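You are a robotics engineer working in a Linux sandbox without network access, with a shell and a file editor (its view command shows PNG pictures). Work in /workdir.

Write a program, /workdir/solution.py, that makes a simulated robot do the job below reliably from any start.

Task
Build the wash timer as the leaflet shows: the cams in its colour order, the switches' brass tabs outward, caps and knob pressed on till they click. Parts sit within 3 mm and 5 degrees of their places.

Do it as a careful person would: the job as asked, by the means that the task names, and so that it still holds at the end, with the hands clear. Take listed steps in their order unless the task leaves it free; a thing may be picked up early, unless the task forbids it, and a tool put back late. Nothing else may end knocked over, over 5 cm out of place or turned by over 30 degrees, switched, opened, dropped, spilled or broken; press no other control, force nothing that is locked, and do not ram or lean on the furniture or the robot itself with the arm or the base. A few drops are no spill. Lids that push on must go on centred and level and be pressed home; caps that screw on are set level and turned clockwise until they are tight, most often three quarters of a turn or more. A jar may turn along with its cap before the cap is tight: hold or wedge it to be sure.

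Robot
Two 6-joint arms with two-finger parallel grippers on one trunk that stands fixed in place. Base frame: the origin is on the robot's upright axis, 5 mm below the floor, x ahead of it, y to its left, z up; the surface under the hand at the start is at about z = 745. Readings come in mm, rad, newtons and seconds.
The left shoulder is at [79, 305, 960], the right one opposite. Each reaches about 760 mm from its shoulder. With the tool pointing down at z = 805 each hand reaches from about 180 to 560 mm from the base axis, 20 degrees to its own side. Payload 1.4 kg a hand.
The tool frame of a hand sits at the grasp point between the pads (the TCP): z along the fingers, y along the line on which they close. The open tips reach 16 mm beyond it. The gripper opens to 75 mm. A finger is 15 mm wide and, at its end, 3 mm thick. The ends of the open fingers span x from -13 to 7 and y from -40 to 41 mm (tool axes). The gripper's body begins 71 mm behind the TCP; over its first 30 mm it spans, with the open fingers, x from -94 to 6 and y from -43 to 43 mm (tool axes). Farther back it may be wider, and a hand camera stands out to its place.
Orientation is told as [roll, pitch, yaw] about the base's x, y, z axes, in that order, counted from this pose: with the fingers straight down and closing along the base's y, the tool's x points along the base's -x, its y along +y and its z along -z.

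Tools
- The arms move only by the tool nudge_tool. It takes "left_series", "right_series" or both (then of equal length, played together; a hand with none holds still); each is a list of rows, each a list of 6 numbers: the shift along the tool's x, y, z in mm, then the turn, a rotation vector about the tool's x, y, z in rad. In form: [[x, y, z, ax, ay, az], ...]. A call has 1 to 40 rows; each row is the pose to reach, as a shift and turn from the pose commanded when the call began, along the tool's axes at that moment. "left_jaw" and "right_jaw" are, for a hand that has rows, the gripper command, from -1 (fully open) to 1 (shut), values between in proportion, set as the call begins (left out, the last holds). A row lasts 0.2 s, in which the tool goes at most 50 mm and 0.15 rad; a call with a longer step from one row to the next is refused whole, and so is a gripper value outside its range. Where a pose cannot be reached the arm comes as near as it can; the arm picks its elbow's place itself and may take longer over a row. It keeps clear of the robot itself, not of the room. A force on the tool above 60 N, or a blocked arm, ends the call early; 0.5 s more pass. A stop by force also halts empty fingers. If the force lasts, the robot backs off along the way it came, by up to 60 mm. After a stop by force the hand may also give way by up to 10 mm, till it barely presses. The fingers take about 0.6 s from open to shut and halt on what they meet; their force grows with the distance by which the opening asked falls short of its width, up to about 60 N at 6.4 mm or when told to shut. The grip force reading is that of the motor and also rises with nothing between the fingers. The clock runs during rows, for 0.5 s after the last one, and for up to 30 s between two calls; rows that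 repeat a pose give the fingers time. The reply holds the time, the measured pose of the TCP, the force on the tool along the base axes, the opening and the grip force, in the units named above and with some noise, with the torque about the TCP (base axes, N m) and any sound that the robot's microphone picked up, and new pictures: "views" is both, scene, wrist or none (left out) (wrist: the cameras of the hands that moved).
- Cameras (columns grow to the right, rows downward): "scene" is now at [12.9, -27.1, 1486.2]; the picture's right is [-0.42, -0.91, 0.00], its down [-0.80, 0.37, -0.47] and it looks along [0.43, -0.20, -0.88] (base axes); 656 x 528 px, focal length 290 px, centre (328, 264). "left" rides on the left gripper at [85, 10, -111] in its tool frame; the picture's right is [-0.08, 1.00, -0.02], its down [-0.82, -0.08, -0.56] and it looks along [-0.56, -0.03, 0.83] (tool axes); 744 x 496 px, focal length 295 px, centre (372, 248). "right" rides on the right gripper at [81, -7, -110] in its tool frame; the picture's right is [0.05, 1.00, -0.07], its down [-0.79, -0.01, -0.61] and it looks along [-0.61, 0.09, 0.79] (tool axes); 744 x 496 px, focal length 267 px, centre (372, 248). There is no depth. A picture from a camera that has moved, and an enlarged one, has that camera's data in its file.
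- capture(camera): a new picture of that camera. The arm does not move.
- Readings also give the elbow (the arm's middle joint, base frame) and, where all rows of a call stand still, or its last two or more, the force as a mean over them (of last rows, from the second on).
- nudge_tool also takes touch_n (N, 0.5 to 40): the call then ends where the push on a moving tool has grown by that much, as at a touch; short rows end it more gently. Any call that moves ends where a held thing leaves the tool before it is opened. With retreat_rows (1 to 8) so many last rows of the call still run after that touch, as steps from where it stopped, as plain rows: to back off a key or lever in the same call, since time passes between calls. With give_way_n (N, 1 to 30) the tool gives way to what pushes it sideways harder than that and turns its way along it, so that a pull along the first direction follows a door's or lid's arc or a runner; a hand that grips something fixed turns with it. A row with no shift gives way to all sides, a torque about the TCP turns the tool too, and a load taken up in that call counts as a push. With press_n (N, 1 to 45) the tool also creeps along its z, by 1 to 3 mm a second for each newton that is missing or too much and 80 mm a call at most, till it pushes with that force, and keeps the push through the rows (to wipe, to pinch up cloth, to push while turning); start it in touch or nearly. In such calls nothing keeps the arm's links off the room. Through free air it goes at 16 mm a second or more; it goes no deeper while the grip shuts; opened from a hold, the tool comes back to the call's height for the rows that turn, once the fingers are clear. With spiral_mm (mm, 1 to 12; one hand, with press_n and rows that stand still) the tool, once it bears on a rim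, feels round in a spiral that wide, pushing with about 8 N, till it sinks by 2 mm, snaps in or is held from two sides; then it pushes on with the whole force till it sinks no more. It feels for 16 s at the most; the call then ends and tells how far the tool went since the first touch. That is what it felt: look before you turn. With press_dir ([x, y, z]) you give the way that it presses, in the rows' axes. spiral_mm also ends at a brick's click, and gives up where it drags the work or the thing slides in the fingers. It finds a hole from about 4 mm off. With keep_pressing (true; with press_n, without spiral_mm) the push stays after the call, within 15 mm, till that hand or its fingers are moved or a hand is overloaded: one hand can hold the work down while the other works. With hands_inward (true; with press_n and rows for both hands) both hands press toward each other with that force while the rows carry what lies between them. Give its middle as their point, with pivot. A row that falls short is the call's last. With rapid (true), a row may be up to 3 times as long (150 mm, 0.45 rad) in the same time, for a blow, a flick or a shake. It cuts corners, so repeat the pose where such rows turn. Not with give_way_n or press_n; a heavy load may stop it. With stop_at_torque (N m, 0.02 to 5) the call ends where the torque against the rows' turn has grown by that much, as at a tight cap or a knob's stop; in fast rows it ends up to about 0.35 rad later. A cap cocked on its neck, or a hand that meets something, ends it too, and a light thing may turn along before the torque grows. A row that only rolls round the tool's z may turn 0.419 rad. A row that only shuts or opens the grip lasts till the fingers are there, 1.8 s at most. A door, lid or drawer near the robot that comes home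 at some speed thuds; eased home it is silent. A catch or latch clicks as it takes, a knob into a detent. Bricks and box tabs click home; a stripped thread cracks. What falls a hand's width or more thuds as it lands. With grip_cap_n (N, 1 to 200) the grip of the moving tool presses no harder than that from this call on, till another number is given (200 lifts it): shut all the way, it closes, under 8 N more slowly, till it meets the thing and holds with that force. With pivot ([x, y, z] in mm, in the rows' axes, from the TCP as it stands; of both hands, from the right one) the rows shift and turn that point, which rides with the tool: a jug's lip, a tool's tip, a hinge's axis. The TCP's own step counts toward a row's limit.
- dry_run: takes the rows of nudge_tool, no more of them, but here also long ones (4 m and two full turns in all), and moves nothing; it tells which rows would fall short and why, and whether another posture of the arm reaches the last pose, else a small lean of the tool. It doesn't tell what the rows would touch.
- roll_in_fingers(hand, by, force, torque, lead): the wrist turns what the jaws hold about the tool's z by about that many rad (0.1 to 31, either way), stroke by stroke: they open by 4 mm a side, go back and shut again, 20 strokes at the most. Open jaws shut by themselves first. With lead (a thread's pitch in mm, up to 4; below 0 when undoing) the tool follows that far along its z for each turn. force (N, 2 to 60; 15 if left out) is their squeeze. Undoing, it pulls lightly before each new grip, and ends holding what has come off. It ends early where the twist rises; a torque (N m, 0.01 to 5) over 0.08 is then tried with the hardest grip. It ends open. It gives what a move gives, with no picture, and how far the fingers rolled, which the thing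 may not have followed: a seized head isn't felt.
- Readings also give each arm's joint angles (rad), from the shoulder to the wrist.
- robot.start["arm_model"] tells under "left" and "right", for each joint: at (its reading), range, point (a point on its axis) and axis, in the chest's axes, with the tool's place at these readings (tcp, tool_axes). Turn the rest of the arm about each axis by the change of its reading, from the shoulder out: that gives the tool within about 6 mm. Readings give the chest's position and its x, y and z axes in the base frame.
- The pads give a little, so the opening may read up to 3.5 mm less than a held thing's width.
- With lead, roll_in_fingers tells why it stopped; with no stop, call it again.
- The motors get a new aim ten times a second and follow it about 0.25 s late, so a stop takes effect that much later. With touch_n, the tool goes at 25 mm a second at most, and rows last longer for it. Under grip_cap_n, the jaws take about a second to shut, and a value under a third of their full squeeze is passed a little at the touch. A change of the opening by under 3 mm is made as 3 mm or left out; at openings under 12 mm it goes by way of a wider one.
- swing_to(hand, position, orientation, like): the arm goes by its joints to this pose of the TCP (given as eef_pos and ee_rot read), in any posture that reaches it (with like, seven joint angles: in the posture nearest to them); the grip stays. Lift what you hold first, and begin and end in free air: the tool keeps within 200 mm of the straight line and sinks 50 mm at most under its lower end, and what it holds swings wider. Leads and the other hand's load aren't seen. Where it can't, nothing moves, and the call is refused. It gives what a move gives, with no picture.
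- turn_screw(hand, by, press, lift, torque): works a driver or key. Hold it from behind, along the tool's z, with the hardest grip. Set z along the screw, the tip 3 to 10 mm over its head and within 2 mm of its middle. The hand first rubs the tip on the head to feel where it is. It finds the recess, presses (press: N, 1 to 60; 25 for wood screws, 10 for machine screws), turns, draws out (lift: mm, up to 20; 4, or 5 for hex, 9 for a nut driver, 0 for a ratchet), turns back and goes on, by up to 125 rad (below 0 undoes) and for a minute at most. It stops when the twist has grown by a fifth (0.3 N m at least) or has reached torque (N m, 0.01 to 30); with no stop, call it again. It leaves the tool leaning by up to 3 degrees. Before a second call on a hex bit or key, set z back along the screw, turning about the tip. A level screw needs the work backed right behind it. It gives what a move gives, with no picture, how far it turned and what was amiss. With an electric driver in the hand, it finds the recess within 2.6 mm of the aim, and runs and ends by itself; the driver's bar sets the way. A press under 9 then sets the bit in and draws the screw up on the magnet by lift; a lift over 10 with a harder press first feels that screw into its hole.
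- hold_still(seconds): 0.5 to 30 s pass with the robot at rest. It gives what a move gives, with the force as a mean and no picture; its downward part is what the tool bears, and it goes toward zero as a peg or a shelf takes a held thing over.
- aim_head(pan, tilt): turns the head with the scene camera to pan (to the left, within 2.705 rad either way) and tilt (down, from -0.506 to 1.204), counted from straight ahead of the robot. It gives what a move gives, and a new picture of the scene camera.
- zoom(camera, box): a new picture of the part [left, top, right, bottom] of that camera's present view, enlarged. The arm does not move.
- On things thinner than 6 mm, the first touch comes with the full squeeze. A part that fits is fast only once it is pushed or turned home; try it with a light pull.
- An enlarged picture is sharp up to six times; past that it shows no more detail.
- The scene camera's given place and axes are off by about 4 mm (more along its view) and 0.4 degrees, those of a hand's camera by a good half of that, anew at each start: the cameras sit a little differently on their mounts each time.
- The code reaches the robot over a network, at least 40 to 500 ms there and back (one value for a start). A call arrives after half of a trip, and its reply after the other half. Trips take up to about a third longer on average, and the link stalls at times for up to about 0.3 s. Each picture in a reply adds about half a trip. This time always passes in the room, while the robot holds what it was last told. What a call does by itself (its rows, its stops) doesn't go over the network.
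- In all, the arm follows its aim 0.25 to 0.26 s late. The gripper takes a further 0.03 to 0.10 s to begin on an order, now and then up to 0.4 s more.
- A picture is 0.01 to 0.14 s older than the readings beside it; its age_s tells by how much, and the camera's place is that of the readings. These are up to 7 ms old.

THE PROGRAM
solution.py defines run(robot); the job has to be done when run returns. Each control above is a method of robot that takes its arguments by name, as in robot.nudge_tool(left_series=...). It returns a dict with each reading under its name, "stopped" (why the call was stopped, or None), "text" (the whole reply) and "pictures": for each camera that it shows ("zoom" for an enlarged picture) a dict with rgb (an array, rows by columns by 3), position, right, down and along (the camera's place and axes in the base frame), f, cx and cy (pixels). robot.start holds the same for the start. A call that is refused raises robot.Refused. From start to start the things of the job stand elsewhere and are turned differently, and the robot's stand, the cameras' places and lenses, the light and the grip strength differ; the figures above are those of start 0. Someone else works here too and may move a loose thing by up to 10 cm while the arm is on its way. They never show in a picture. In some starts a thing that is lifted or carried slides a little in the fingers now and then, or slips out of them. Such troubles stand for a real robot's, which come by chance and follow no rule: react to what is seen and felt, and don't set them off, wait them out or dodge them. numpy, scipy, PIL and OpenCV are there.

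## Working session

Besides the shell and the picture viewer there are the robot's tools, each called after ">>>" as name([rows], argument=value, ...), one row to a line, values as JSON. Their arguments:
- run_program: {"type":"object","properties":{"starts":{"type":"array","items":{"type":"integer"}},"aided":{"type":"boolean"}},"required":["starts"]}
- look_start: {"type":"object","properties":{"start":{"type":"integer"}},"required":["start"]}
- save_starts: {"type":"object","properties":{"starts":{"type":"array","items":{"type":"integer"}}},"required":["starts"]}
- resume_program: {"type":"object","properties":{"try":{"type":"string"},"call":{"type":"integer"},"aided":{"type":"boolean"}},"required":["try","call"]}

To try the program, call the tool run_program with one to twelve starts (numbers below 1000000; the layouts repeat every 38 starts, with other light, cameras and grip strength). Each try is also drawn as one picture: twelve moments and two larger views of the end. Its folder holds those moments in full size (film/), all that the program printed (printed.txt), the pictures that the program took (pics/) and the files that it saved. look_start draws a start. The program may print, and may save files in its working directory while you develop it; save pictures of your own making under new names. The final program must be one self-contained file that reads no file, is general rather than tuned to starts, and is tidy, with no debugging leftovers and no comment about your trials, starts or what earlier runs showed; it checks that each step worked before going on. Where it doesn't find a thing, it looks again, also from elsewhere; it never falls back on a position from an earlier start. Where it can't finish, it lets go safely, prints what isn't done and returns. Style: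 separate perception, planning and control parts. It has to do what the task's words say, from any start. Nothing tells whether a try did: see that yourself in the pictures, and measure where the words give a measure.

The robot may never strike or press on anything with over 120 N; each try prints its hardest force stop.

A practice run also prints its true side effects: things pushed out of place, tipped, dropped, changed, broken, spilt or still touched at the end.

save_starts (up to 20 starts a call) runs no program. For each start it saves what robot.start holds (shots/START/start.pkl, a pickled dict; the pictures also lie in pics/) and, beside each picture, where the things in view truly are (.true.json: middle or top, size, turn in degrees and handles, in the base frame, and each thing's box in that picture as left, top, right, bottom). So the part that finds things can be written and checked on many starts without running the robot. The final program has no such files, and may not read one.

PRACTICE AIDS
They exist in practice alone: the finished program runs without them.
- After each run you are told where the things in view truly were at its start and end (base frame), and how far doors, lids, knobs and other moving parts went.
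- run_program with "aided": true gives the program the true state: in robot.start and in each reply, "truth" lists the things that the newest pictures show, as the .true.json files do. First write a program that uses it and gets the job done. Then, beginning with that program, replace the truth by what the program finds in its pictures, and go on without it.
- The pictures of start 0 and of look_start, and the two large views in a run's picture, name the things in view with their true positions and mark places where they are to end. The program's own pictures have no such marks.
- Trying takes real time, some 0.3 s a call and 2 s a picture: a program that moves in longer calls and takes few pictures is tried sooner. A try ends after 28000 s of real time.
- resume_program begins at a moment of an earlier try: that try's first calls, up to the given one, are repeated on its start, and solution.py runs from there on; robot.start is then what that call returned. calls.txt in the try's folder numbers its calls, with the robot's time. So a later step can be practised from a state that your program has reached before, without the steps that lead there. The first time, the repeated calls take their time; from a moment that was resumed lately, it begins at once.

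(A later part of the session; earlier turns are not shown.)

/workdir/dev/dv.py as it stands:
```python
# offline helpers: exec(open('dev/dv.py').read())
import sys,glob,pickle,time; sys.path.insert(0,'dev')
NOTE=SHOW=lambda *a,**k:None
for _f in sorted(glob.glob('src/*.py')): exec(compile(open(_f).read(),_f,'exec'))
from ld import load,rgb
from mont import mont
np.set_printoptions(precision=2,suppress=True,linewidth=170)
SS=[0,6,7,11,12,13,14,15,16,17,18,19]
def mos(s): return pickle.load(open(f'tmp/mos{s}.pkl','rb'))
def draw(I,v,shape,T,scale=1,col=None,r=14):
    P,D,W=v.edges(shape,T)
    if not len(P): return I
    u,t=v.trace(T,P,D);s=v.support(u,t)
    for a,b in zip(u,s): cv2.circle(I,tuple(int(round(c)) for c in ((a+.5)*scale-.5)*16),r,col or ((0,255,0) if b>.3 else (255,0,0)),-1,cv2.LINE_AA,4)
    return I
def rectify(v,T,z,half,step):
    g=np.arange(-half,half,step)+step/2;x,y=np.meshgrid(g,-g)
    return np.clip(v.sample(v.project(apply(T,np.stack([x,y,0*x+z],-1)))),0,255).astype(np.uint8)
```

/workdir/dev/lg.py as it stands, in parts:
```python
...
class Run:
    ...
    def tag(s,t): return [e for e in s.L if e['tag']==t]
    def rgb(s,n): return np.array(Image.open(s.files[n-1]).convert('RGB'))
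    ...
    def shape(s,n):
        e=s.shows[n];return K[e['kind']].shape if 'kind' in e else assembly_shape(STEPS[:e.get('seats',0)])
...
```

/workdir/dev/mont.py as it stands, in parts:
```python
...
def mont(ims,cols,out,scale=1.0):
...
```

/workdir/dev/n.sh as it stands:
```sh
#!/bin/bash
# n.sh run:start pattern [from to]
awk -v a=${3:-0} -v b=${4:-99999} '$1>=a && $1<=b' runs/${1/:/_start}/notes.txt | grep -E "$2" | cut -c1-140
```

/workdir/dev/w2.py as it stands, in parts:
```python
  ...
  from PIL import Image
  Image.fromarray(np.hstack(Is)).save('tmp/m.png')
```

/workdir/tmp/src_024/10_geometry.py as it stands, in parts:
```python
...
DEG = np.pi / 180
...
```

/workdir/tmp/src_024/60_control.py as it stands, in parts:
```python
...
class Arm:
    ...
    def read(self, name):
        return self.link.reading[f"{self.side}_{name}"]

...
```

```bash
cd /workdir && sed -n 400,670p src/50_planning.py
```

```text
        near_rim = -(grip_of(part.kind, 0)[1] / 2 - 11) * (outward @ part.pose[:3, :3])[:2]
        handles = {BRIDGE: [(-POST_X, 0), (0, 0), (POST_X, 0)], SWITCH: [(0, -PIN_Y), (0, PIN_Y)]}
        for handle in handles.get(part.kind, [(0, 0), near_rim]):
            drags = []
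            for swing, tilt, roll in product((-20, 0, 20), (-25, -12, 10, *range(30, 51, 4)),
                                             range(-80, 81, 20)):
                rotation = (rot_z(np.arctan2(outward[1], outward[0]) + swing * DEG)
                            @ rot_y(np.pi - tilt * DEG) @ rot_z(roll * DEG))
                cost = (handle is near_rim) + (abs(swing) + abs(roll)) / 80 + min(1, abs(tilt - 30) / 20)
                drag = Drag(cost, part, side, rotation, np.r_[handle, PLATE])
                tool = drag.tool(part.pose)
                drag.cost += 2 * posture_cost(model, raised(tool, 15))
                if drag.cost < np.inf and hand_clearance(obstacles, tool, 0) > 3:
                    drags.append(drag)
            yield from sorted(drags, key=lambda drag: drag.cost)[:1]


def possible_drags(models, world, part):
    """Drags that keep clear of all fixed things, each with the poses that the part goes through."""
    fixed, pegs = world.obstacles(world.loose), Obstacles([*world.pegs(), BASE_PLATE])
    rim = rim_of(part.kind)
    core = rim * (1 - 5 / length(rim))[:, None]     # the ends may brush along a tray's rim

    def gaps(pose):
        return np.r_[fixed.gaps(apply(pose, core)) - 3, pegs.gaps(apply(pose, rim)) * 3 - 24]

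    allowed = np.minimum(gaps(part.pose), 0) - 2
    headings = at_height(polar(1, AZIMUTHS), 0)
    for start in drag_starts(models, part, fixed) if part.kind.height == PLATE else []:
        outward = (part.place - SHOULDERS[start.side]) * [1, 1, 0]
        for heading in headings[(headings @ unit(outward) < 0.3) | (length(outward) < 420)]:
            poses = start.trail(part.pose, 220 * heading)[::2]
            for count, pose in enumerate(poses):
                tool = start.tool(pose)
                if ((gaps(pose) < allowed).any() or hand_clearance(fixed, tool, 0) < 3
                        or distance_to(world.known_table, tool[:3, 3]) > 0
                        or posture_cost(models[start.side], tool) == np.inf):
                    break
                if count > 2 and count % 2:
                    yield replace(start, way=10 * count * heading), poses[:count + 1]


@dataclass
class Preparation:
    """Drags that make a part easy to take, with all poses of the part and of the hand on the way."""

    part: Part
    poses: list
    drags: list = field(default_factory=list)
    hands: list = field(default_factory=list)     # pairs of a tool's pose and an opening
    blockers: list = field(default_factory=list)  # loose parts that have to make room
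    cost: float = np.inf

    def then(self, drag, poses):
        return Preparation(self.part, self.poses + poses, [*self.drags, replace(drag, part=self.part)],
                           self.hands + [(drag.tool(pose), 0) for pose in poses])

    def swept(self):
        return np.vstack([apply(pose, rim_of(self.part.kind)) for pose in self.poses])

    def area(self):
        return outline_of(np.vstack([self.swept(), ring(self.hands[-1][0], 45, 0)]))

    def rate(self, models, world, fixed, everything):
        """Adds the grasp that is to follow, and works out the cost of it all."""
        costs = grasp_costs(models, self.part.kind, self.poses[-1], fixed)
        if costs.min() == np.inf:
            return
        grasp = grasp_at(self.part.kind, costs)
        self.hands = [*self.hands, (raised(self.poses[-1] @ grasp.pose, 3), grasp.opening)]
        others = [other for other in world.loose if other is not self.part]
        gaps = [everything.gaps(apply(pose, rim_of(self.part.kind))) for pose in self.poses]
        touched = np.min(gaps, 0) < np.minimum(gaps[0] - 2, 7)
        touched |= np.min([hand_gaps(everything, *hand) for hand in self.hands], 0) < 3
        self.blockers = [other for other, hit in zip(others, touched) if hit]
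        if self.drags or self.blockers:
            self.cost = (sum(1 + drag.cost + length(drag.way) / 150 for drag in self.drags)
                         + 3 * costs.min() + 2.5 * len(self.blockers))


def best_preparation(models, world, part):
    """The cheapest way to make a part easy to take, with as few drags as will do."""
    fixed, everything = world.obstacles(world.loose), world.obstacles([part])
    best = Preparation(part, [part.pose])
    frontier = [replace(best)]
    best.rate(models, world, fixed, everything)
    for _ in range(3):
        options = [each.then(*drag) for each in frontier
                   for drag in possible_drags(models, world, Part(part.kind, each.poses[-1]))]
        options.sort(key=lambda each: -remoteness(each.poses[-1][:2, 3], each.drags[-1].side))
        nearest_by_turn = {round(yaw_of(each.poses[-1]) / 0.3): each for each in options}
        frontier = [replace(each) for each in nearest_by_turn.values()]
        for option in options:
            option.rate(models, world, fixed, everything)
        best = min([best, *options], key=lambda each: each.cost)
        if best.cost < np.inf:
            break
    return best


@dataclass
class Relocation:
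    """Hold the gearbox by its shaft or a tray by its rim, and take it to another place."""

    cost: float
    grasp: Grasp
    handle: np.ndarray                            # where it is held, as a pose in its frame
    start: np.ndarray
    goal: np.ndarray

    @property
    def side(self):
        return self.grasp.side

    def tool(self, pose):
        return pose @ self.handle @ self.grasp.pose


def gearbox_goals(world):
    """Poses to which the gearbox has a clear way, each with a cost for how far off it is."""
    others = replace(world, gearbox=raised(world.gearbox, -500)).obstacles()

    def gaps(pose):
        return others.gaps(apply(pose, rim_of(GEARBOX)))

    allowed = np.minimum(gaps(world.gearbox) - 1, 15)
    shifts = [(0, 0), *(polar(distance, heading * DEG) for distance in (30, 60, 90, 125, 160)
                        for heading in range(120, 241, 20))]
    for shift, turn in product(shifts, (0, -0.4, 0.4, -0.8, 0.8)):
        goal = shifted(world.gearbox @ level_pose(0, 0, 0, turn), [*shift, 0])
        on_table = distance_to(world.known_table, apply(goal, rim_of(GEARBOX))).max() < 10
        if on_table and all((gaps(pose) >= allowed).all() for pose in between(world.gearbox, goal, 8)):
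            yield length(shift) / 150 + abs(turn) + (20 - gaps(goal).min()) / 10, goal


def gearbox_relocation(models, world, seats):
    """Where to take the gearbox so that the seats are easy to fill; None if that gains little."""
    firsts = {(seat.x, seat.kind is BRIDGE): k for k, seat in reversed(list(enumerate(seats)))}
    stack = max([76, *(seat.z + seat.kind.height for seat in world.fitted if seat.x == 0)])
    handle = level_pose(0, 0, stack + 3)
    on_corner = np.abs(np.abs(wrap(AZIMUTHS, np.pi)) - 30 * DEG) < 25 * DEG       # of the flat

    def effort(pose, cost=0.0, limit=np.inf):
        for k in firsts.values():
            if cost < limit:
                then = replace(world, gearbox=pose, fitted=world.fitted + seats[:k], loose=[])
                cost += min(fitting_costs(models, then, seats[k]).min(), 20)
        return cost

    def holding(pose):
        obstacles = replace(world, gearbox=pose).obstacles(seat=Seat(KNOB, 0, 0, 0))
        return grasp_costs(models, GEARBOX, pose @ handle, obstacles) + 2 * on_corner

    best, limit, here = None, effort(world.gearbox) - 4, holding(world.gearbox)
    for cost, goal in sorted(gearbox_goals(world), key=lambda option: option[0]):
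        cost = effort(goal, cost, limit)
        if cost < limit:
            costs = here + holding(goal)
            cost += costs.min() / 2
            if cost < limit:
                best, limit = Relocation(cost, grasp_at(GEARBOX, costs), handle, world.gearbox, goal), cost
    return best


def tray_slide(models, world, tray, goal):
    """The best way to slide a tray to a goal."""
    bare, plans = replace(world, trays=[]), []
    for handle in RIM_HANDLES:
        costs = (grasp_costs(models, TRAY, tray @ handle, bare.obstacles())
                 + grasp_costs(models, TRAY, goal @ handle, bare.obstacles(world.parts_in(tray))))
        plans.append(Relocation(costs.min(), grasp_at(TRAY, costs), handle, tray, goal))
    return cheapest(plans)


def slides_nearer(models, world, part):
    """Ways to bring the tray in which a part lies nearer to the arm on its side."""
    inward = min(((shoulder - part.place) * [1, 1, 0] for shoulder in SHOULDERS.values()), key=length)
    for tray, veer in product(world.trays, (0, -0.6, 0.6)):
        if part in world.parts_in(tray) and length(inward) > 450:
            goal = shifted(tray, rot_z(veer) @ unit(inward) * 60)
            rim = apply(goal, rim_of(TRAY))
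            others = replace(world, trays=[other for other in world.trays if other is not tray])
            if (others.obstacles(world.parts_in(tray)).distances(rim).min() > 8
                    and distance_to(world.known_table, rim).max() < 40):
                plan = tray_slide(models, world, tray, goal)
                yield replace(plan, cost=plan.cost + abs(veer))


def slides_home(models, world, homes):
    """Ways to put back those trays that have strayed from where they were."""
    for tray, home in product(world.trays, homes):
        off = difference(tray, home)
        if length(off[:2]) < 250 and (length(off[:2]) > 33 or abs(off[5]) > 18 * DEG):
            yield tray_slide(models, world, tray, home)


def cheapest(options):
    return min(options, key=lambda option: option.cost)


def next_action(models, world, seats, penalties, may_relocate):
    """What comes next on the way to filling the first of these seats."""
    seat = seats[0]
    routes = [Routes(models, world, part, seat, penalties)
              for part in world.loose if part.kind is seat.kind]
    if not routes:
        raise Trouble(f"the {seat.kind.name} is not in sight")
    fitting, taking = np.min([(each.fitting.min(), each.taking.min()) for each in routes], 0)
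    if may_relocate and (fitting > 5 or not world.fitted):
        if relocation := gearbox_relocation(models, world, seats):
            return relocation
    if taking > 2.2:
        plan = cheapest(best_preparation(models, world, each.part) for each in routes)
        worthwhile = plan.cost < 3 * taking - 1
        if worthwhile and not plan.blockers:
            return plan.drags[0]
        for blocker in plan.blockers if worthwhile else []:
            cleared = replace(world, reserved=[*world.reserved, plan.area()])
            its_seat = next(each for each in seats if each.kind is blocker.kind)
            move = Routes(models, cleared, blocker, its_seat, penalties).first_move(aside=True)
            if move.cost < np.inf:
                return move
    action = cheapest(each.first_move() for each in routes)
    if action.cost == np.inf and may_relocate:
        action = cheapest([action, *slides_nearer(models, world, action.part)])
    if action.cost == np.inf:
        raise Trouble(f"the {seat.kind.name} is out of reach")
    return action


def widest_opening(obstacles, tool, width):
    """How far to open the fingers round a part without meeting its neighbours."""
    return max((min(width + more, FULL_OPENING) for more in (16, 12, 8)),
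               key=lambda opening: min(3, hand_clearance(obstacles, raised(tool, 3), opening)))


def pressing_pose(model, top, offset):
    """The most upright pose in which the shut fingers bear on a point, or this far beside it."""
    options = []
    for tilt, azimuth in product((2, 7, 12, 18, 25, 32, -6, -14), AZIMUTHS):
        rotation = rot_z(azimuth) @ rot_y(np.pi - tilt * DEG)
        bearing = TIP + [np.clip(1.3 * (tilt - 2), -6.5, 6.5) + offset, 0, 0]
        tool = make_pose(rotation, top - rotation @ bearing)
        roll = model.joints(tool)[5]
        options.append((abs(tilt - 2) / 8 + abs(roll) / 4 + posture_cost(model, raised(tool, 20)), tool))
    cost, tool = min(options, key=lambda option: option[0])
    if cost == np.inf:
        raise Trouble("the fingers cannot get on top of the part")
    return tool


def viewing_postures(model, world, count):
    """Joint angles at which a hand's camera sees the gearbox, as unlike each other as can be."""
    middle, obstacles = apply(world.gearbox, [0, 0, 60]), world.obstacles()
    postures = []
    for azimuth, tilt, height, across, down in product(
            AZIMUTHS, (-0.2, 0.15, 0.5), (175, 215), (-0.45, 0, 0.45), (-0.5, -0.2)):
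        tool = tool_pose([0, 0, world.table + height], azimuth, tilt)
        camera = tool @ model.mount
        ray = camera[:3, :3] @ [across, down, 1]
        tool = shifted(tool, middle - camera[:3, 3] - ray * (middle[2] - camera[2, 3]) / ray[2])
        if model.margin(tool) > 8 * DEG and hand_clearance(obstacles, tool, FULL_OPENING) > 19:
            postures.append(model.joints(tool))
    postures = [joints for joints in postures if joints[2] > 48 * DEG]
    if len(postures) < count:
        return []
    spread = np.array(postures) * [2, 1, 1, 1, 1.5, 0.6]
    chosen = [length(spread - spread.mean(0)).argmin()]
    while len(chosen) < count:
        chosen.append(length(spread[:, None] - spread[chosen]).min(1).argmax())
    return [postures[k] for k in chosen[:1] + sorted(chosen[1:], key=lambda k: spread[k, 5])]
```

```bash
cd /workdir && dev/n.sh 024:43 "pic|trouble|move|down|seen|TEXT" 1220 1700 | cut -c1-120 | grep -v "gearbox pic" | head -70; cat > tmp/a.py <<'EOF'
exec(open('dev/lg.py').read())
R=Run('024:43')
for e in R.tag('world'):
    if e['n']>600: print(e['n'],[(n[:3],np.round(p[:3,3]).astype(int).tolist()) for n,p in e['loose'] if n in('cap','knob','bridge')])
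EOF
python3 tmp/a.py
```

```text
1220 move kind=cap side=right cost=2.56 tilt=26.00 stop=True
1223   (lying pic 656 score 1.00)
1223 seen d=[3.97 3.10 2.94 -0.02 -0.29 0.27]
1225   (lying pic 657 score 0.99)
1225 seen2 d=[-0.87 0.47 -1.15 0.04 0.07 0.15] miss=[-0.93 -0.58 -0.12 -0.10 0.14 0.04]
1226 down miss=[0.28 0.69 0.53 0.06 -0.02 0.09]
1229   (held pic 658 score 0.98)
1232   (held pic 659 score 0.96)
1233   (free pic 660 score 0.00)
1235 down miss=[-1.73 -3.90 -0.03 -0.61 0.56 -0.08]
1237 move kind=bridge side=right cost=0.97 drag=[88.0 0.00 8.00]
1240   (lying pic 661 score 0.95)
1240 seen d=[3.59 5.06 1.53 -0.06 -0.10 0.29]
1242   (lying pic 662 score 0.94)
1294 move kind=cap side=right cost=2.59 tilt=26.00 stop=True
1296   (lying pic 705 score 0.70)
1296 seen d=[-11.2 3.00 0.83 -0.01 0.06 -0.06]
1298   (lying pic 706 score 0.53)
1298 seen2 d=[2.23 -1.88 -10.9 0.00 -0.01 -0.03] miss=[4.01 -2.36 -8.52 0.11 -0.21 0.08]
1301 down miss=[-0.21 0.17 -8.49 -0.07 -0.18 0.17]
1302 trouble what=something is in the way of the fingers
1351 move kind=cap side=right cost=3.01 tilt=32.00 stop=True
1353   (lying pic 749 score 0.44)
1353 trouble what=the cap is not where it was
1402 move kind=cap side=right cost=3.16 tilt=32.00 stop=True
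1404   (lying pic 792 score 0.55)
1404 seen d=[-7.95 -3.66 8.80 0.05 0.02 0.21]
1406   (lying pic 793 score 0.51)
1406 seen2 d=[-7.68 -3.36 0.79 -0.01 -0.04 0.03] miss=[-7.30 -2.66 0.51 -0.19 -0.18 0.50]
1409 down miss=[0.43 -0.05 1.31 -0.10 -0.04 0.09]
1411 trouble what=the fingers missed the cap
1460 move kind=cap side=right cost=3.73 tilt=26.00 stop=True
1462   (lying pic 836 score 0.79)
1462 seen d=[-1.89 6.16 -0.32 0.12 0.12 0.58]
1464   (lying pic 837 score 0.61)
1464 seen2 d=[4.38 -3.05 2.48 -0.08 0.01 0.08] miss=[5.65 -2.81 4.14 0.03 -0.15 0.04]
1466 down miss=[1.25 0.78 2.92 -0.07 -0.20 -0.04]
1469   (held pic 838 score 0.47)
1472   (held pic 839 score 0.60)
1473   (free pic 840 score 0.00)
1475 down miss=[-1.35 0.72 -2.88 0.11 0.11 0.16]
1477 move kind=bridge side=right cost=0.20 drag=[88.0 0.00 8.00]
1480   (lying pic 841 score 0.95)
1480 seen d=[0.82 1.72 1.08 -0.46 0.15 -0.12]
1482   (lying pic 842 score 0.95)
1535 move kind=bridge side=right cost=3.10 tilt=32.00 stop=True
1538   (lying pic 885 score 0.99)
1538 seen d=[6.78 4.58 1.00 -0.36 -0.28 0.50]
1540   (lying pic 886 score 0.92)
1540 seen2 d=[0.59 0.83 2.29 0.02 0.18 0.13] miss=[0.86 1.26 1.07 0.04 0.21 0.22]
1541 down miss=[0.58 2.04 -0.23 0.38 -0.10 0.02]
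1544   (held pic 887 score 0.92)
1547   (held pic 888 score 0.95)
1548   (free pic 889 score 0.00)
1550 down miss=[-1.95 -0.43 0.87 0.17 0.08 -0.16]
1552 move kind=bridge side=right cost=0.04 tilt=10.00 stop=False
1555   (lying pic 890 score 0.91)
1555 seen d=[-2.03 -2.68 -3.62 -0.53 -0.19 0.03]
1557   (lying pic 891 score 0.89)
1557 seen2 d=[1.01 -0.17 1.53 -0.14 0.00 -0.14] miss=[-0.61 -0.12 -0.01 -0.09 0.27 -0.01]
1558 down miss=[-0.91 -0.94 -0.81 -0.08 0.25 -0.28]
1561   (held pic 892 score 0.90)
1564   (held pic 893 score 0.92)
1571   (held pic 897 score 0.88)
1579   (seated pic 901 score 0.98)
1579 move kind=cap side=right cost=0.02 tilt=10.00 stop=False
1582   (lying pic 902 score 0.99)
1582 seen d=[1.15 0.32 0.12 0.08 0.17 0.46]
1586   (lying pic 904 score 1.00)
1586 seen2 d=[0.49 0.23 0.02 0.02 -0.07 -0.08] miss=[0.72 1.40 3.40 0.11 -0.05 0.07]
602 [('cap', [634, -338, 748]), ('bri', [735, -277, 748]), ('cap', [642, -269, 748]), ('kno', [584, -413, 748])]
625 [('cap', [637, -337, 748]), ('bri', [736, -276, 748]), ('cap', [644, -268, 748]), ('kno', [586, -413, 748])]
680 [('bri', [736, -276, 748]), ('cap', [646, -270, 748]), ('cap', [650, -341, 748])]
737 [('bri', [739, -274, 748]), ('cap', [649, -269, 748]), ('cap', [653, -339, 748])]
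755 [('bri', [739, -274, 748]), ('cap', [649, -269, 748]), ('cap', [653, -339, 748])]
787 [('bri', [739, -274, 748]), ('cap', [649, -269, 748]), ('cap', [653, -339, 748])]
806 [('bri', [739, -274, 748]), ('cap', [649, -269, 748]), ('cap', [653, -339, 748])]
839 [('bri', [739, -274, 748]), ('cap', [649, -269, 748]), ('cap', [653, -339, 748])]
896 [('bri', [743, -274, 748]), ('cap', [653, -268, 748]), ('cap', [656, -339, 748])]
954 [('bri', [744, -274, 748]), ('cap', [655, -268, 748]), ('cap', [657, -339, 748])]
1012 [('cap', [656, -267, 748]), ('bri', [745, -273, 748]), ('cap', [658, -338, 748])]
1070 [('cap', [656, -267, 748]), ('bri', [745, -273, 748]), ('cap', [658, -338, 748])]
1100 [('cap', [656, -267, 748]), ('bri', [745, -273, 748]), ('cap', [658, -338, 748])]
1118 [('cap', [656, -267, 748]), ('bri', [745, -273, 748]), ('cap', [658, -338, 748])]
1150 [('cap', [656, -267, 748]), ('bri', [745, -273, 748]), ('cap', [658, -338, 748])]
1174 [('cap', [656, -267, 748]), ('bri', [745, -273, 748]), ('cap', [658, -338, 748])]
1192 [('cap', [656, -267, 748]), ('bri', [745, -273, 748]), ('cap', [658, -338, 748])]
1220 [('cap', [656, -267, 748]), ('bri', [745, -273, 748]), ('cap', [658, -338, 748])]
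1237 [('cap', [352, 54, 744]), ('bri', [745, -273, 748]), ('cap', [658, -338, 748])]
1294 [('bri', [715, -305, 748]), ('cap', [351, 54, 744]), ('cap', [659, -338, 748])]
1351 [('bri', [715, -305, 748]), ('cap', [351, 54, 744]), ('cap', [659, -338, 748])]
1402 [('bri', [715, -305, 748]), ('cap', [351, 54, 744]), ('cap', [659, -338, 748])]
1460 [('bri', [715, -305, 748]), ('cap', [351, 54, 744]), ('cap', [659, -338, 748])]
1477 [('bri', [715, -305, 748]), ('cap', [351, 54, 744]), ('cap', [336, 124, 744])]
1535 [('bri', [674, -319, 748]), ('cap', [351, 54, 744]), ('cap', [337, 126, 744])]
1552 [('bri', [427, -280, 744]), ('cap', [351, 54, 744]), ('cap', [337, 126, 744])]
1579 [('cap', [351, 54, 744]), ('cap', [337, 126, 744])]
1617 [('cap', [337, 126, 744])]
1673 [('cap', [337, 128, 744])]
1725 [('cap', [550, -179, 744]), ('kno', [767, 247, 744])]
1776 [('cap', [337, 128, 744])]
1829 [('cap', [337, 128, 744])]
1882 [('cap', [550, -179, 744])]
1933 [('cap', [550, -179, 744])]
1985 [('cap', [337, 128, 744])]
2222 [('cap', [550, -179, 744])]
```

```bash
cd /workdir && cat > tmp/a.py <<'EOF'
exec(open('dev/lg.py').read())
R=Run('024:43')
ims=[]
for n in (294,656,705,792,838,916):
    I=R.rgb(n);ims.append(cv2.putText(cv2.resize(I,(500,int(500*I.shape[0]/I.shape[1]))),str(n),(5,20),0,.7,(255,0,255),2))
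h=max(i.shape[0] for i in ims);ims=[np.pad(i,((0,h-i.shape[0]),(0,0),(0,0))) for i in ims]
mont(ims,3,'tmp/m.png',1)
print([ (e['n'],e['name']) for e in R.tag('call') if 626<e['n']<650])
EOF
python3 tmp/a.py; ls runs/024_start43/pics | sed -n '298,312p'
```

```text
[(627, 'zoom'), (628, 'nudge_tool'), (629, 'zoom'), (630, 'nudge_tool'), (631, 'nudge_tool'), (632, 'nudge_tool'), (633, 'nudge_tool'), (634, 'swing_to'), (635, 'nudge_tool'), (636, 'capture'), (637, 'zoom'), (638, 'zoom'), (639, 'zoom'), (640, 'zoom'), (641, 'zoom'), (642, 'zoom'), (643, 'zoom'), (644, 'zoom'), (645, 'zoom'), (646, 'zoom'), (647, 'zoom'), (648, 'zoom'), (649, 'swing_to')]
1149_zoom.png
114_zoom.json
114_zoom.png
1152_zoom.json
1152_zoom.png
1154_zoom.json
1154_zoom.png
1159_zoom.json
1159_zoom.png
115_zoom.json
115_zoom.png
1162_zoom.json
1162_zoom.png
1163_zoom.json
1163_zoom.png
```

View /workdir/tmp/m.png

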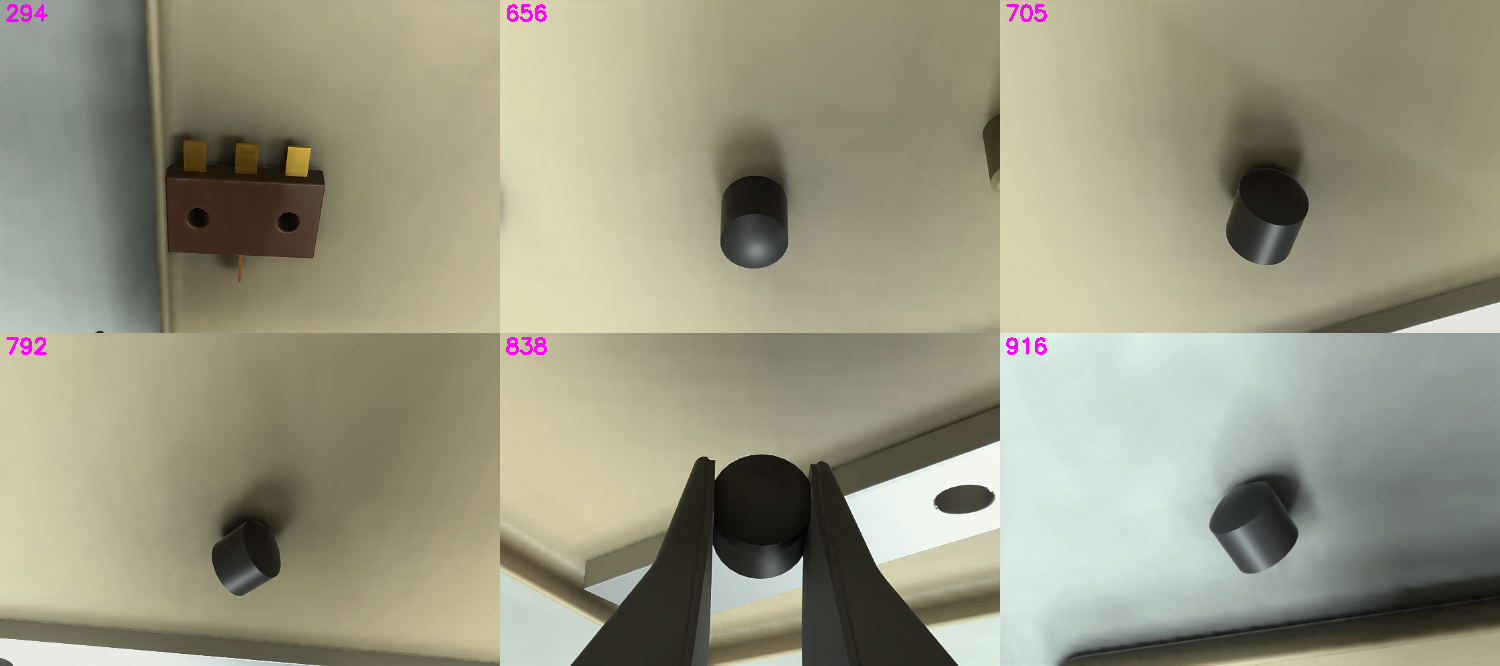

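```bash
cd /workdir && dev/n.sh 024:47 "move|taken|tapped|trouble|seated|press|TEXT|gearbox d" 770 960 | cut -c1-130; echo; dev/n.sh 024:48 "move|taken|seen|down|trouble|survey|free" 770 850
```

```text
773 tapped kind=cap at=[-1.49 -0.01 2.79 1.33 -0.90 0.86] az=[0.51 0.86]
781 tapped kind=cap at=[-1.36 -0.89 2.80 1.42 -0.93 0.17] az=[0.52 0.85]
799 tapped kind=cap at=[1.39 -1.22 3.30 1.86 -2.40 0.49] az=[0.52 0.85]
806 tapped kind=cap at=[2.08 1.89 -3.94 3.29 -2.80 0.58] az=[0.53 0.84]
818 tapped kind=cap at=[-1.39 1.37 3.42 3.36 -1.65 0.24] az=[0.54 0.84]
828 tapped kind=cap at=[-1.58 1.10 3.62 3.88 -2.01 0.36] az=[0.54 0.84]
842 tapped kind=cap at=[-1.11 -0.68 2.98 3.72 -2.30 0.23] az=[0.55 0.83]
858 tapped kind=cap at=[-0.24 -1.70 2.86 3.82 -2.87 0.30] az=[0.55 0.83]
868 tapped kind=cap at=[1.08 -0.88 2.91 4.61 -3.66 0.44] az=[0.55 0.83]
869 trouble what=the cap does not go on
893 move kind=cap side=right cost=0.02 tilt=10.00 stop=False
901 taken w=15.10 d=[-0.66 0.76 0.49 -0.06 0.23 -0.46]
905 gearbox d=[-0.24 1.72 1.09 0.02 0.10 0.21]
919 tapped kind=cap at=[-0.28 0.63 -10.9 1.15 -0.17 0.34] az=[0.68 -0.70]
920 press f=6 at=[-1.52 0.68 0.61 -0.03 0.38 0.15] F=[-0.80 -0.60 9.70]
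921 TEXT heard: snap
921 press f=12 at=[-1.21 0.33 -0.85 -0.16 0.36 0.15] F=[-1.00 -0.20 14.3]
922 press f=19 at=[-2.66 0.70 -2.19 -0.29 0.55 0.36] F=[1.20 0.00 22.0]
927   (seated pic 407 score 0.91)
927 seated kind=cap score=0.91 at=[-0.84 0.26 -1.27 0.02 0.00 -1.00]
927 move kind=cap side=right cost=1.25 tilt=18.00 stop=False
936 taken w=15.10 d=[-1.21 0.80 -1.11 -0.23 0.48 -0.21]
940 gearbox d=[-0.34 -2.60 0.51 0.01 -0.13 0.16]
949 tapped kind=cap at=[0.07 0.48 -9.45 0.39 -0.84 0.14] az=[0.82 -0.48]
950 TEXT heard: snap
950 press f=6 at=[0.49 1.04 0.14 -0.00 -0.10 0.13] F=[4.20 0.80 10.5]
951 press f=12 at=[-0.13 0.94 -1.92 0.00 0.21 0.12] F=[-1.10 -1.20 13.7]
956   (seated pic 419 score 0.89)
956 seated kind=cap score=0.89 at=[-0.39 0.06 -0.22 0.16 0.02 1.91]
958 move kind=dial side=left cost=2.06 tilt=10.00 stop=True

771 taken w=33.40 d=[1.45 0.32 1.80 0.19 0.34 -0.01]
775   (free pic 337 score 0.00)
777 down miss=[-1.73 0.34 1.17 0.15 0.19 0.02]
779 move kind=bridge side=right cost=0.02 tilt=10.00 stop=False
782 seen d=[-0.14 -1.59 -3.80 -0.63 -0.18 -0.04]
784 seen2 d=[0.69 1.57 1.23 -0.16 -0.03 0.22] miss=[-0.87 1.79 0.25 0.23 0.02 0.02]
785 down miss=[-2.50 0.97 -2.76 0.12 0.37 -0.05]
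788 taken w=33.80 d=[1.46 0.41 1.82 -0.24 -0.02 0.36]
812 move kind=cap side=left cost=0.02 tilt=10.00 stop=False
815 seen d=[1.47 0.72 -0.03 -0.00 0.07 -0.44]
817 seen2 d=[-0.14 -0.69 0.40 0.03 0.03 0.23] miss=[-0.57 0.52 0.79 0.22 0.04 0.26]
818 down miss=[-1.88 1.14 -5.10 0.44 0.41 0.14]
819 trouble what=something is in the way of the fingers
835 survey g=0.69 n=4 of=4 trays=[632.0 -320.1 15.3 485.8 225.2 19.3] low=[(0.91, 'knob')]
835 move kind=cap side=left cost=0.02 tilt=10.00 stop=False
838 seen d=[1.28 -0.87 0.19 0.03 0.10 -0.86]
840 seen2 d=[-0.42 0.40 -0.03 0.09 -0.04 -0.19] miss=[0.84 -0.72 0.78 -0.35 -0.46 -0.52]
841 down miss=[-0.73 0.27 -0.30 0.06 0.01 -0.62]
844 taken w=14.80 d=[0.10 0.06 -0.50 -0.03 0.14 0.42]
```

```bash
cd /workdir; dev/n.sh 024:47 "move|taken|tap|trouble|seated|gearbox d|held" 715 812 | cut -c1-130; cat > tmp/a.py <<'EOF'
exec(open('dev/lg.py').read())
R=Run('024:48')
for e in R.tag('follow'):
    if 814<=e['n']<=819: print(e['n'],e['side'],'goal',e['goal']/DEG,'\n   move',(e['goal']-e['before'])/DEG,'miss',(e['after']-e['goal'])/DEG,'lead',e['lead']/DEG,e['rows'])
for e in R.tag('call'):
    if 816<=e['n']<=819 and 'left_contact_force' in e['reply']: print(e['n'],e['reply']['left_contact_force'],e['reply']['left_gripper_width'])
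EOF
python3 tmp/a.py
```

```text
719   (seated pic 306 score 0.77)
719 seated kind=bridge score=0.77 at=[-0.79 0.26 -2.67 -0.02 0.50 0.08]
719 move kind=cap side=right cost=0.36 tilt=0.00 stop=False
732   (held pic 309 score 1.00)
732 taken w=14.80 d=[1.63 0.85 -2.13 -0.47 -0.01 -0.54]
735   (held pic 310 score 0.98)
736 gearbox d=[0.52 -0.16 -0.65 0.01 -0.04 -0.32]
741 tap depth=5 at=[-1.09 -2.01 1.22]
742 tap depth=9 at=[-1.15 -1.83 1.39]
743   (held pic 314 score 0.93)
744 tapped kind=cap at=[0.08 -0.52 1.64 0.17 -0.46 0.38] az=[0.50 0.87]
747 tap depth=5 at=[0.83 -0.94 0.90]
748 tap depth=9 at=[0.27 -0.41 0.76]
749   (held pic 317 score 0.93)
750 tapped kind=cap at=[0.19 -0.38 1.40 0.67 -0.99 0.63] az=[0.50 0.87]
753 tap depth=5 at=[1.09 2.21 -5.88]
754   (held pic 320 score 0.87)
755 tapped kind=cap at=[1.96 1.86 -4.71 1.74 -1.92 1.14] az=[0.50 0.87]
770 tap depth=5 at=[-2.09 -0.45 2.74]
771 tap depth=9 at=[-0.98 -0.07 2.34]
772   (held pic 329 score 1.00)
773 tapped kind=cap at=[-1.49 -0.01 2.79 1.33 -0.90 0.86] az=[0.51 0.86]
778 tap depth=5 at=[-2.16 -1.79 2.15]
779 tap depth=9 at=[-2.05 -1.41 2.32]
780   (held pic 333 score 0.96)
781 tapped kind=cap at=[-1.36 -0.89 2.80 1.42 -0.93 0.17] az=[0.52 0.85]
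796 tap depth=5 at=[1.45 -1.17 1.98]
797 tap depth=9 at=[0.59 -0.18 1.81]
798   (held pic 342 score 0.96)
799 tapped kind=cap at=[1.39 -1.22 3.30 1.86 -2.40 0.49] az=[0.52 0.85]
804 tap depth=5 at=[2.16 1.81 -4.85]
805   (held pic 346 score 0.84)
806 tapped kind=cap at=[2.08 1.89 -3.94 3.29 -2.80 0.58] az=[0.53 0.84]
814 left goal [43.49 35.79 92.68 40.92 93.56 41.9 ] 
   move [139.19  28.09   1.35 -36.37   5.    48.41] miss [ 0.    0.06 -0.03 -0.12 -0.18 -0.11] lead [ 0.66  1.37  0.68 -0.79  0.79  0.51] 29
816 left goal [43.32 40.79 95.81 32.84 93.49 41.73] 
   move [-0.18  4.94  3.16 -7.96  0.11 -0.06] miss [ 0.06  0.15 -0.18 -0.12 -0.11  0.06] lead [ 0.66  1.38  0.65 -0.76  0.84  0.54] 7
818 left goal [43.44 43.34 96.52 29.67 93.51 42.11] 
   move [ 0.05  2.4   0.89 -3.05  0.13  0.33] miss [-0.05 -0.79 -0.09  0.24 -0.02 -0.21] lead [ 0.64  1.35  0.69 -0.72  0.87  0.53] 5
819 left goal [43.33 38.97 94.77 35.14 93.49 41.84] 
   move [-0.05 -3.58 -1.67  5.23  0.   -0.05] miss [-0.02 -0.1  -0.01 -0.08  0.16  0.03] lead [-0.75 -1.96 -1.17  0.89  0.07 -0.14] 4
816 [1.4, 0.3, 3.8] 31.9
818 [-1.8, 2.2, 6.4] 31.9
819 [-0.5, -0.9, -4.6] 31.9
```

```bash
cd /workdir && cat src/47_looking.py; sed -n 95,212p src/20_shapes.py
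```

```text
# ==================================================================================================
# PERCEPTION: looking with the head and with the hands
# ==================================================================================================

def surroundings(kind, pose, margin):
    """Corners of a box round a thing."""
    outline = footprint(kind, np.eye(4))
    box = rectangle(*(outline.min(0) - margin), *(outline.max(0) + margin))
    top = max(prism.z1 for prism in kind.shape)
    return apply(pose, np.vstack([at_height(box, 0), at_height(box, top)]))


class HeadEye:
    """What the head camera tells."""

    ZOOM = 4

    def __init__(self, link):
        self.link = link

    def view(self):
        """One sharp view of the table, pieced together from enlarged pictures."""
        wide = self.link.picture("scene")
        rgb = np.asarray(wide["rgb"], np.float32)
        height, width = (extent // self.ZOOM for extent in rgb.shape[:2])
        top = height // 6

        def tile(x, y):
            picture = self.link.picture("scene", (x, y, x + width, y + height))
            sharp = cv2.resize(np.float32(picture["rgb"]), (self.ZOOM * width, self.ZOOM * height))
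            small = cv2.resize(sharp, (width, height), interpolation=cv2.INTER_AREA)
            gain = np.median((rgb[y:y + height, x:x + width] + 1) / (small + 1), (0, 1))
            return np.clip(sharp * gain, 0, 255).astype(np.uint8)

        mosaic = np.vstack([np.hstack([tile(column * width, top + row * height)
                                       for column in range(self.ZOOM)]) for row in range(3)])
        return View(dict(wide, rgb=mosaic, f=wide["f"] * self.ZOOM, cx=wide["cx"] * self.ZOOM,
                         cy=(wide["cy"] - top) * self.ZOOM))

    def turn(self, pan):
        """Turns the head by this much from where it looked at the start."""
        start = self.link.robot.start["head pan, tilt"]
        if abs(self.link.reading["head pan, tilt"][0] - start[0] - pan) > 0.05:
            self.link.act("aim_head", pan=start[0] + pan, tilt=start[1])

    def gearbox_unmoved(self, world):
        wide = View(self.link.picture("scene"))
        box = wide.box_round(surroundings(GEARBOX, world.gearbox, 10), self.ZOOM)
        match = fit(View(self.link.picture("scene", box)), assembly_shape(world.fitted),
                    world.gearbox, LYING)
        NOTE("unmoved", True, score=match.score, d=difference(match.pose, world.gearbox))  # DEV
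        return match.score > 0.5 and length(difference(match.pose, world.gearbox)[:2]) < 2


class HandEye:
    """What the camera of one hand tells."""

    def __init__(self, arm):
        self.arm = arm

    def view(self, points, blockers=(), zoom=5.0):
        """An enlarged view of some points, taken when the arm has come to rest."""
        arm = self.arm
        for last_try in (False, False, True):
            camera = arm.camera
            picture = arm.link.picture(arm.side, camera.box_round(points, zoom))
            crept = length(picture["position"] - apply(arm.read_pose, arm.model.given_mount[:3, 3]))
            if crept < 1.3 or last_try:
                break
            arm.link.act("hold_still", seconds=0.5)
        hand = [hull_planes(piece) for piece in apply(arm.tool, hand_solids(arm.opening))]
        return View(picture, camera.pose, [*hand, *blockers])

    def own_place(self, gearbox):
        """The camera's pose, told from how the gearbox looks from here."""
        view = self.view(surroundings(GEARBOX, gearbox, 45))
        match = track(view, GEARBOX.shape, gearbox, 60, [30, 30, 30, 0.1, 0.1, 0.1],
                      turns=(-0.08, 0, 0.08))
        SHOW("own", view, GEARBOX.shape, match)  # DEV
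        return Match(gearbox @ invert(match.pose) @ view.pose, match.score)

    def gearbox(self, guess, seats, held, reach):
        """The gearbox within reach of a guess, with these seats filled and that part in the hand."""
        blockers = solids_of(held.kind.shape, self.arm.tool @ held.pose) if held else []
        view, shape = self.view(surroundings(GEARBOX, guess, reach), blockers), assembly_shape(seats)
        match = track(view, shape, guess, reach, [5, 5, 5, 0.005, 0.005, 0.05])
        SHOW("gearbox", view, shape, match, guess=guess, seats=len(seats))  # DEV
        if match.score < 0.47:
            raise Trouble("the gearbox is not where it was")
        return match.pose

    def lying(self, part, reach, others):
        """The pose of a part on the table, among other loose parts."""
        kind, freedom = part.kind, [5, 5, 5, 0.01, 0.01, 0.05]
        pillars = [solid for other in others if other.kind is SPACER and kind is not SPACER
                   for solid in solids_of(SPACER.shape, other.pose)]
        view = self.view(surroundings(kind, part.pose, reach + 3), pillars)
        guess = find_near(view, part, reach) if reach > 10 else part.pose
        match = track(view, kind.shape, guess, 8, freedom, depths=(-8, 0, 8))
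        again = settle(view, kind, match.pose, freedom)
        match = again if again.score > match.score + 0.04 else match
        SHOW("lying", view, part.kind.shape, match, guess=part.pose, kind=part.kind.name)  # DEV
        if match.score < 0.5:
            raise Trouble(f"the {part.kind.name} is not where it was")
        return match.pose

    def seated(self, gearbox, seats, seat, turn):
        """How the part on a seat sits, in the gearbox's frame; seats are those filled before."""
        poses = [gearbox @ level_pose(seat.x, 0, z, turn) for z in np.arange(seat.z, seat.entry + 4, 3)]
        shape = [prism for prism in assembly_shape(seats) if prism.z1 > seat.z + 1]
        for guesses in (poses[:1], poses):
            corners = np.vstack([surroundings(seat.kind, pose, 8) for pose in guesses])
            view = self.view(corners, solids_of(shape, gearbox))
            match = ranked(fit(view, seat.kind.shape, pose, [0.7, 0.7, 3, 0.02, 0.02, 0.1],
                               narrowing(view, pose, error)) for pose in guesses for error in (1, 3))[0]
            if match.score > 0.7:
                break
        SHOW("seated", view, seat.kind.shape, match, guess=poses[0], kind=seat.kind.name)  # DEV
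        return Match(invert(gearbox) @ match.pose, match.score)

    def is_free(self, held, spot):
        """Whether nothing lies where the held part is to be set down."""
        outline = footprint(held.kind, spot)
        grid = np.stack(np.meshgrid(*map(np.arange, outline.min(0) - 4, outline.max(0) + 4)), -1)
        points = at_height(grid[distance_to(outline, grid) < 2], spot[2, 3] + 4)
        view = self.view(points, [hull_planes(surroundings(held.kind, self.arm.tool @ held.pose, 0))], 2)
        seen = np.all([view.sees(points + shift) for shift in at_height(circle(9)[::8], 0)], 0)
        edges = length(view.sample(view.project(points), view.field(0))) > 0.8
        SHOW("free", view, held.kind.shape, Match(spot, (edges & seen).sum()), kind=held.kind.name, seen=seen.mean())  # DEV
        return (edges & seen).sum() < 35

    def held(self, kind, guess):
        """The pose of a part between the fingers, in the tool frame."""
        tool = self.arm.tool
        view = self.view(surroundings(kind, tool @ guess, 6))
        match = track(view, kind.shape, tool @ guess, 6, [3, 2, 3, 0.02, 0.1, 0.06], tool[:3, :3])
        SHOW("held", view, kind.shape, match, guess=tool @ guess, kind=kind.name, tool=tool, opening=self.arm.opening)  # DEV
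        if match.score < 0.3:
            raise Trouble(f"the {kind.name} does not sit in the fingers as it should")
        return invert(tool) @ match.pose
POST_X, PIN_X, PIN_Y = 88.0, 46.0, 13.0
PILLAR = 58.0
LABEL_FIELDS = [(-39 + 17.25 * k, -38.0) for k in range(6)]
NOTCHES = {                                       # from and to, in degrees round each cam
    "red": [(23.5, 67.5), (203.5, 247.5)],
    "orange": [(63.5, 117.5), (193.5, 212.5), (313.5, 347.5)],
    "yellow": [(133.5, 257.5)],
    "green": [(33.5, 57.5), (163.5, 227.5)],
    "blue": [(3.5, 37.5), (113.5, 147.5), (303.5, 337.5)],
    "white": [(83.5, 187.5)],
}


def gearbox_shape():
    shape = [
        Prism(rectangle(-103.8, -49.3, 103.8, 49.3), 0, DECK - 0.6, 3.8, 0.2, 0.1),
        Prism(flatted(4.95, 3.0), DECK, SHAFT_TOP - 1, 3.2, 0.3, 0.2, 1),
        Prism(flatted(4.2, 2.0), SHAFT_TOP, spacing=1.5, top=0.5),
        Prism(rectangle(34.1, -21.9, 57.6, 21.9), DECK, PLINTH - 0.5, 2.3, 1, 0.5),
        Prism(circle(18, -52, 26), DECK, 48.2, 2.2, 0, 0.5),
        Prism(circle(17, -52, 26), 49.2, spacing=2.2, top=0.5),
        Prism(rectangle(-75.1, -45.6, 75.1, -30.4), DECK + 0.1, spacing=3),
    ]
    for sign in (-1, 1):
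        shape += [Prism(circle(3.96, sign * POST_X), DECK, POST_TOP - 1, 3.2, 0.3, 0.2, 1),
                  Prism(circle(2.85, sign * POST_X), POST_TOP, spacing=1.2),
                  Prism(circle(2.44, PIN_X, sign * PIN_Y), PLINTH, PIN_TOP - 1, 3.2, 0, 0, 1),
                  Prism(circle(1.55, PIN_X, sign * PIN_Y), PIN_TOP, spacing=1)]
        shape += [Prism(circle(3.1, sign * 96, y), DECK + 0.4, top=0.5) for y in (-40, 40)]
    return shape + [Prism(rectangle(x - 7.5, y - 6.05, x + 7.5, y + 6.05), DECK + 0.1,
                          spacing=3.3, top=0.5) for x, y in LABEL_FIELDS]


def keyed_hole():
    return Prism(flatted(5.36, 3.37), PLATE, spacing=0.9)


def cam_shape(notches):
    angles = np.arange(0.5, 360, 2)
    radius = np.full(len(angles), 23.0)
    for start, end in notches:
        inside = (end - start) / 2 - np.abs(wrap(angles - (start + end) / 2, 360))
        radius -= 3 * np.clip(inside / 6 + 0.5, 0, 1)
    return [Prism(polar(radius, angles * DEG), 0, PLATE, 1.5, 1, 0.3), keyed_hole(),
            Prism(rectangle(-0.9, -18, 0.9, -6), PLATE + 0.1, spacing=1.2)]


def ratchet_shape():
    angles = (np.arange(30)[:, None] * 12 + [0.3, 10.5]).ravel() * DEG
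    return [Prism(polar(np.tile([23.0, 25.0], 30), angles), 0, PLATE, 0.9, 1, 0.3), keyed_hole()]


def dial_shape():
    shape = [Prism(circle(28), 0, PLATE, 2, 1, 0.3), keyed_hole(),
             Prism(np.array([[0, -26.5], [3.3, -16.6], [-3.3, -16.6]]), PLATE)]
    for start in (0, 110, 190, 280):
        arc = np.linspace(start, start + 70, 16) * DEG
        shape.append(Prism(np.vstack([polar(25.8, arc), polar(18.2, arc[::-1])]), PLATE, spacing=3))
    return shape


def switch_shape():
    return ([Prism(rectangle(-11.7, -21.9, 11.7, 21.9), 0, PLATE - 0.1, 1.5, 1, 0.3)]
            + [Prism(circle(3.25, 0, y), PLATE, spacing=1) for y in (-PIN_Y, PIN_Y)]
            + [Prism(rectangle(11, y - 3, 20, y + 3), 4.5, spacing=1.5, top=0.3)
               for y in (-14, 0, 14)])


def bridge_shape():
    return [Prism(rectangle(-102, -17, 102, 17), 0, PLATE, 3, 1, 0.3)] + [
        Prism(circle(radius, x), PLATE, spacing=1)
        for radius, x in ((5.1, -POST_X), (6.2, 0), (5.1, POST_X))]


def leaflet_panel(step):
    """Left, bottom, right and top of a step's panel, from the middle of the leaflet's foot."""
    row, column = divmod(step - 1, 5)
    return -202 + 80.8 * column, 182.7 - 87.3 * row, -121.2 + 80.8 * column, 270 - 87.3 * row


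LEAFLET_LEAN = 60 * DEG
LEAFLET = [Prism(rectangle(-210, 0, 210, 297), 0, spacing=14)] + [
    Prism(rectangle(*leaflet_panel(step)), 0, spacing=14) for step in range(1, 16, 2)]
TRAY_FLOOR, TRAY_RIM = 4.0, 15.5
RIM = Prism(rectangle(-132, -128, 132, 128), 0, TRAY_RIM, 5)
TRAY_PEGS = [circle(4.5, x, 89.5) for x in (-32.5, 22.5)]         # in the tray of the small parts


@dataclass(eq=False)
class Kind:
    """A sort of part. Its frame lies in its underside and is turned as the gearbox once fitted."""

    name: str
    shape: list
    height: float
    period: float                                 # turn after which it is the same; 0 if round


GEARBOX = Kind("gearbox", gearbox_shape(), DECK, 2 * np.pi)
TRAY = Kind("tray", [RIM], TRAY_RIM, np.pi)
CAMS = {colour: Kind(f"{colour} cam", cam_shape(notches), PLATE, 2 * np.pi)
        for colour, notches in NOTCHES.items()}
RATCHET = Kind("ratchet wheel", ratchet_shape(), PLATE, 2 * np.pi)
DIAL = Kind("dial", dial_shape(), PLATE, 2 * np.pi)
SWITCH = Kind("switch", switch_shape(), PLATE, 2 * np.pi)
BRIDGE = Kind("bridge", bridge_shape(), PLATE, np.pi)
SPACER = Kind("pillar", [Prism(circle(8), 0, PILLAR, 1.5, 1, 0.5, 0.5),
                         Prism(circle(4.45), PILLAR, spacing=1)], PILLAR, 0)
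CAP = Kind("cap", [Prism(circle(8), 0, 12, 1, 1, 1, 1)], 14, 0)
KNOB = Kind("knob", [Prism(circle(14.6), 0, 11, 1.5, 0, 0.3),
                     Prism(circle(14.2), 11, 16.3, 1.5, 0.3),
                     Prism(circle(11), 18, spacing=1.2)], 18, 0)


def assembly_shape(seats):
    """The gearbox with the parts on it; of these only counts what they hide."""
    return GEARBOX.shape + [Prism(footprint(seat.kind, seat.pose), seat.z,
                                  seat.z + seat.kind.height + 0.5, top=0) for seat in seats]
```

```bash
cd /workdir && grep -H "TEXT.*\(left the tool\|thud\)" runs/0{11,12,13,14,15,16,17,18,24}_*/notes.txt | cut -c1-170; echo; grep -h " trouble " runs/0{13,14,18,24}_*/notes.txt | sed 's/^[0-9]* trouble what=//' | cut -c1-60 | sort | uniq -c | sort -rn | head -40
```

```text
runs/013_start0/notes.txt:724 TEXT stopped in row 4 (right hand): the held thing left the tool; the commanded pose is now the measured one
runs/014_start10/notes.txt:70 TEXT stopped in row 6 (left hand): the held thing left the tool; the commanded pose is now the measured one
runs/015_start4/notes.txt:94 TEXT stopped in row 17 (right hand): the held thing left the tool; the commanded pose is now the measured one
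runs/015_start4/notes.txt:139 TEXT stopped in row 11 (right hand): the held thing left the tool; the commanded pose is now the measured one
runs/015_start4/notes.txt:161 TEXT stopped in row 5 (right hand): the held thing left the tool; the commanded pose is now the measured one
runs/015_start4/notes.txt:186 TEXT stopped in row 6 (right hand): the held thing left the tool; the commanded pose is now the measured one
runs/015_start4/notes.txt:231 TEXT stopped in row 26 (right hand): the held thing left the tool; the commanded pose is now the measured one
runs/024_start43/notes.txt:112 TEXT stopped in row 6 (left hand): the held thing left the tool; the commanded pose is now the measured one
runs/024_start43/notes.txt:154 TEXT stopped in row 6 (right hand): the held thing left the tool; the commanded pose is now the measured one

     10 the fingers missed the switch
     10 the cap is not where it was
      9 the cap does not go on
      7 the switch is out of reach
      5 the bridge is out of reach
      4 the switch is not where it was
      2 the white cam is not where it was
      2 the red cam is not where it was
      2 the ratchet wheel is not where it was
      2 the orange cam is not where it was
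      2 the left arm stopped short: stopped in row 6 (left hand): th
      2 the fingers missed the white cam
      2 the fingers missed the ratchet wheel
      2 the fingers missed the orange cam
      2 the fingers missed the green cam
      2 the fingers missed the cap
      2 the fingers missed the blue cam
      2 the bridge is not where it was
      2 something is in the way of the fingers
      2 something holds the right arm up
      2 something holds the left arm up
      2 (freeing) something lies where a part was to be set down
      1 the right arm stopped short: stopped in row 6 (right hand): 
      1 the right arm stopped short: stopped in row 4 (right hand): 
      1 the right arm stopped short: row 7 (row 7: joint 5 at its en
      1 the knob is not where it was
      1 the gearbox is not where it was
      1 the fingers missed the yellow cam
      1 the fingers missed the dial
      1 the fingers missed the bridge
      1 the cap is not to be seen on its seat
      1 the cap does not go home
      1 something lies where a part was to be set down
      1 (freeing) the ratchet wheel has slipped out
      1 (freeing) the bridge has slipped out
```

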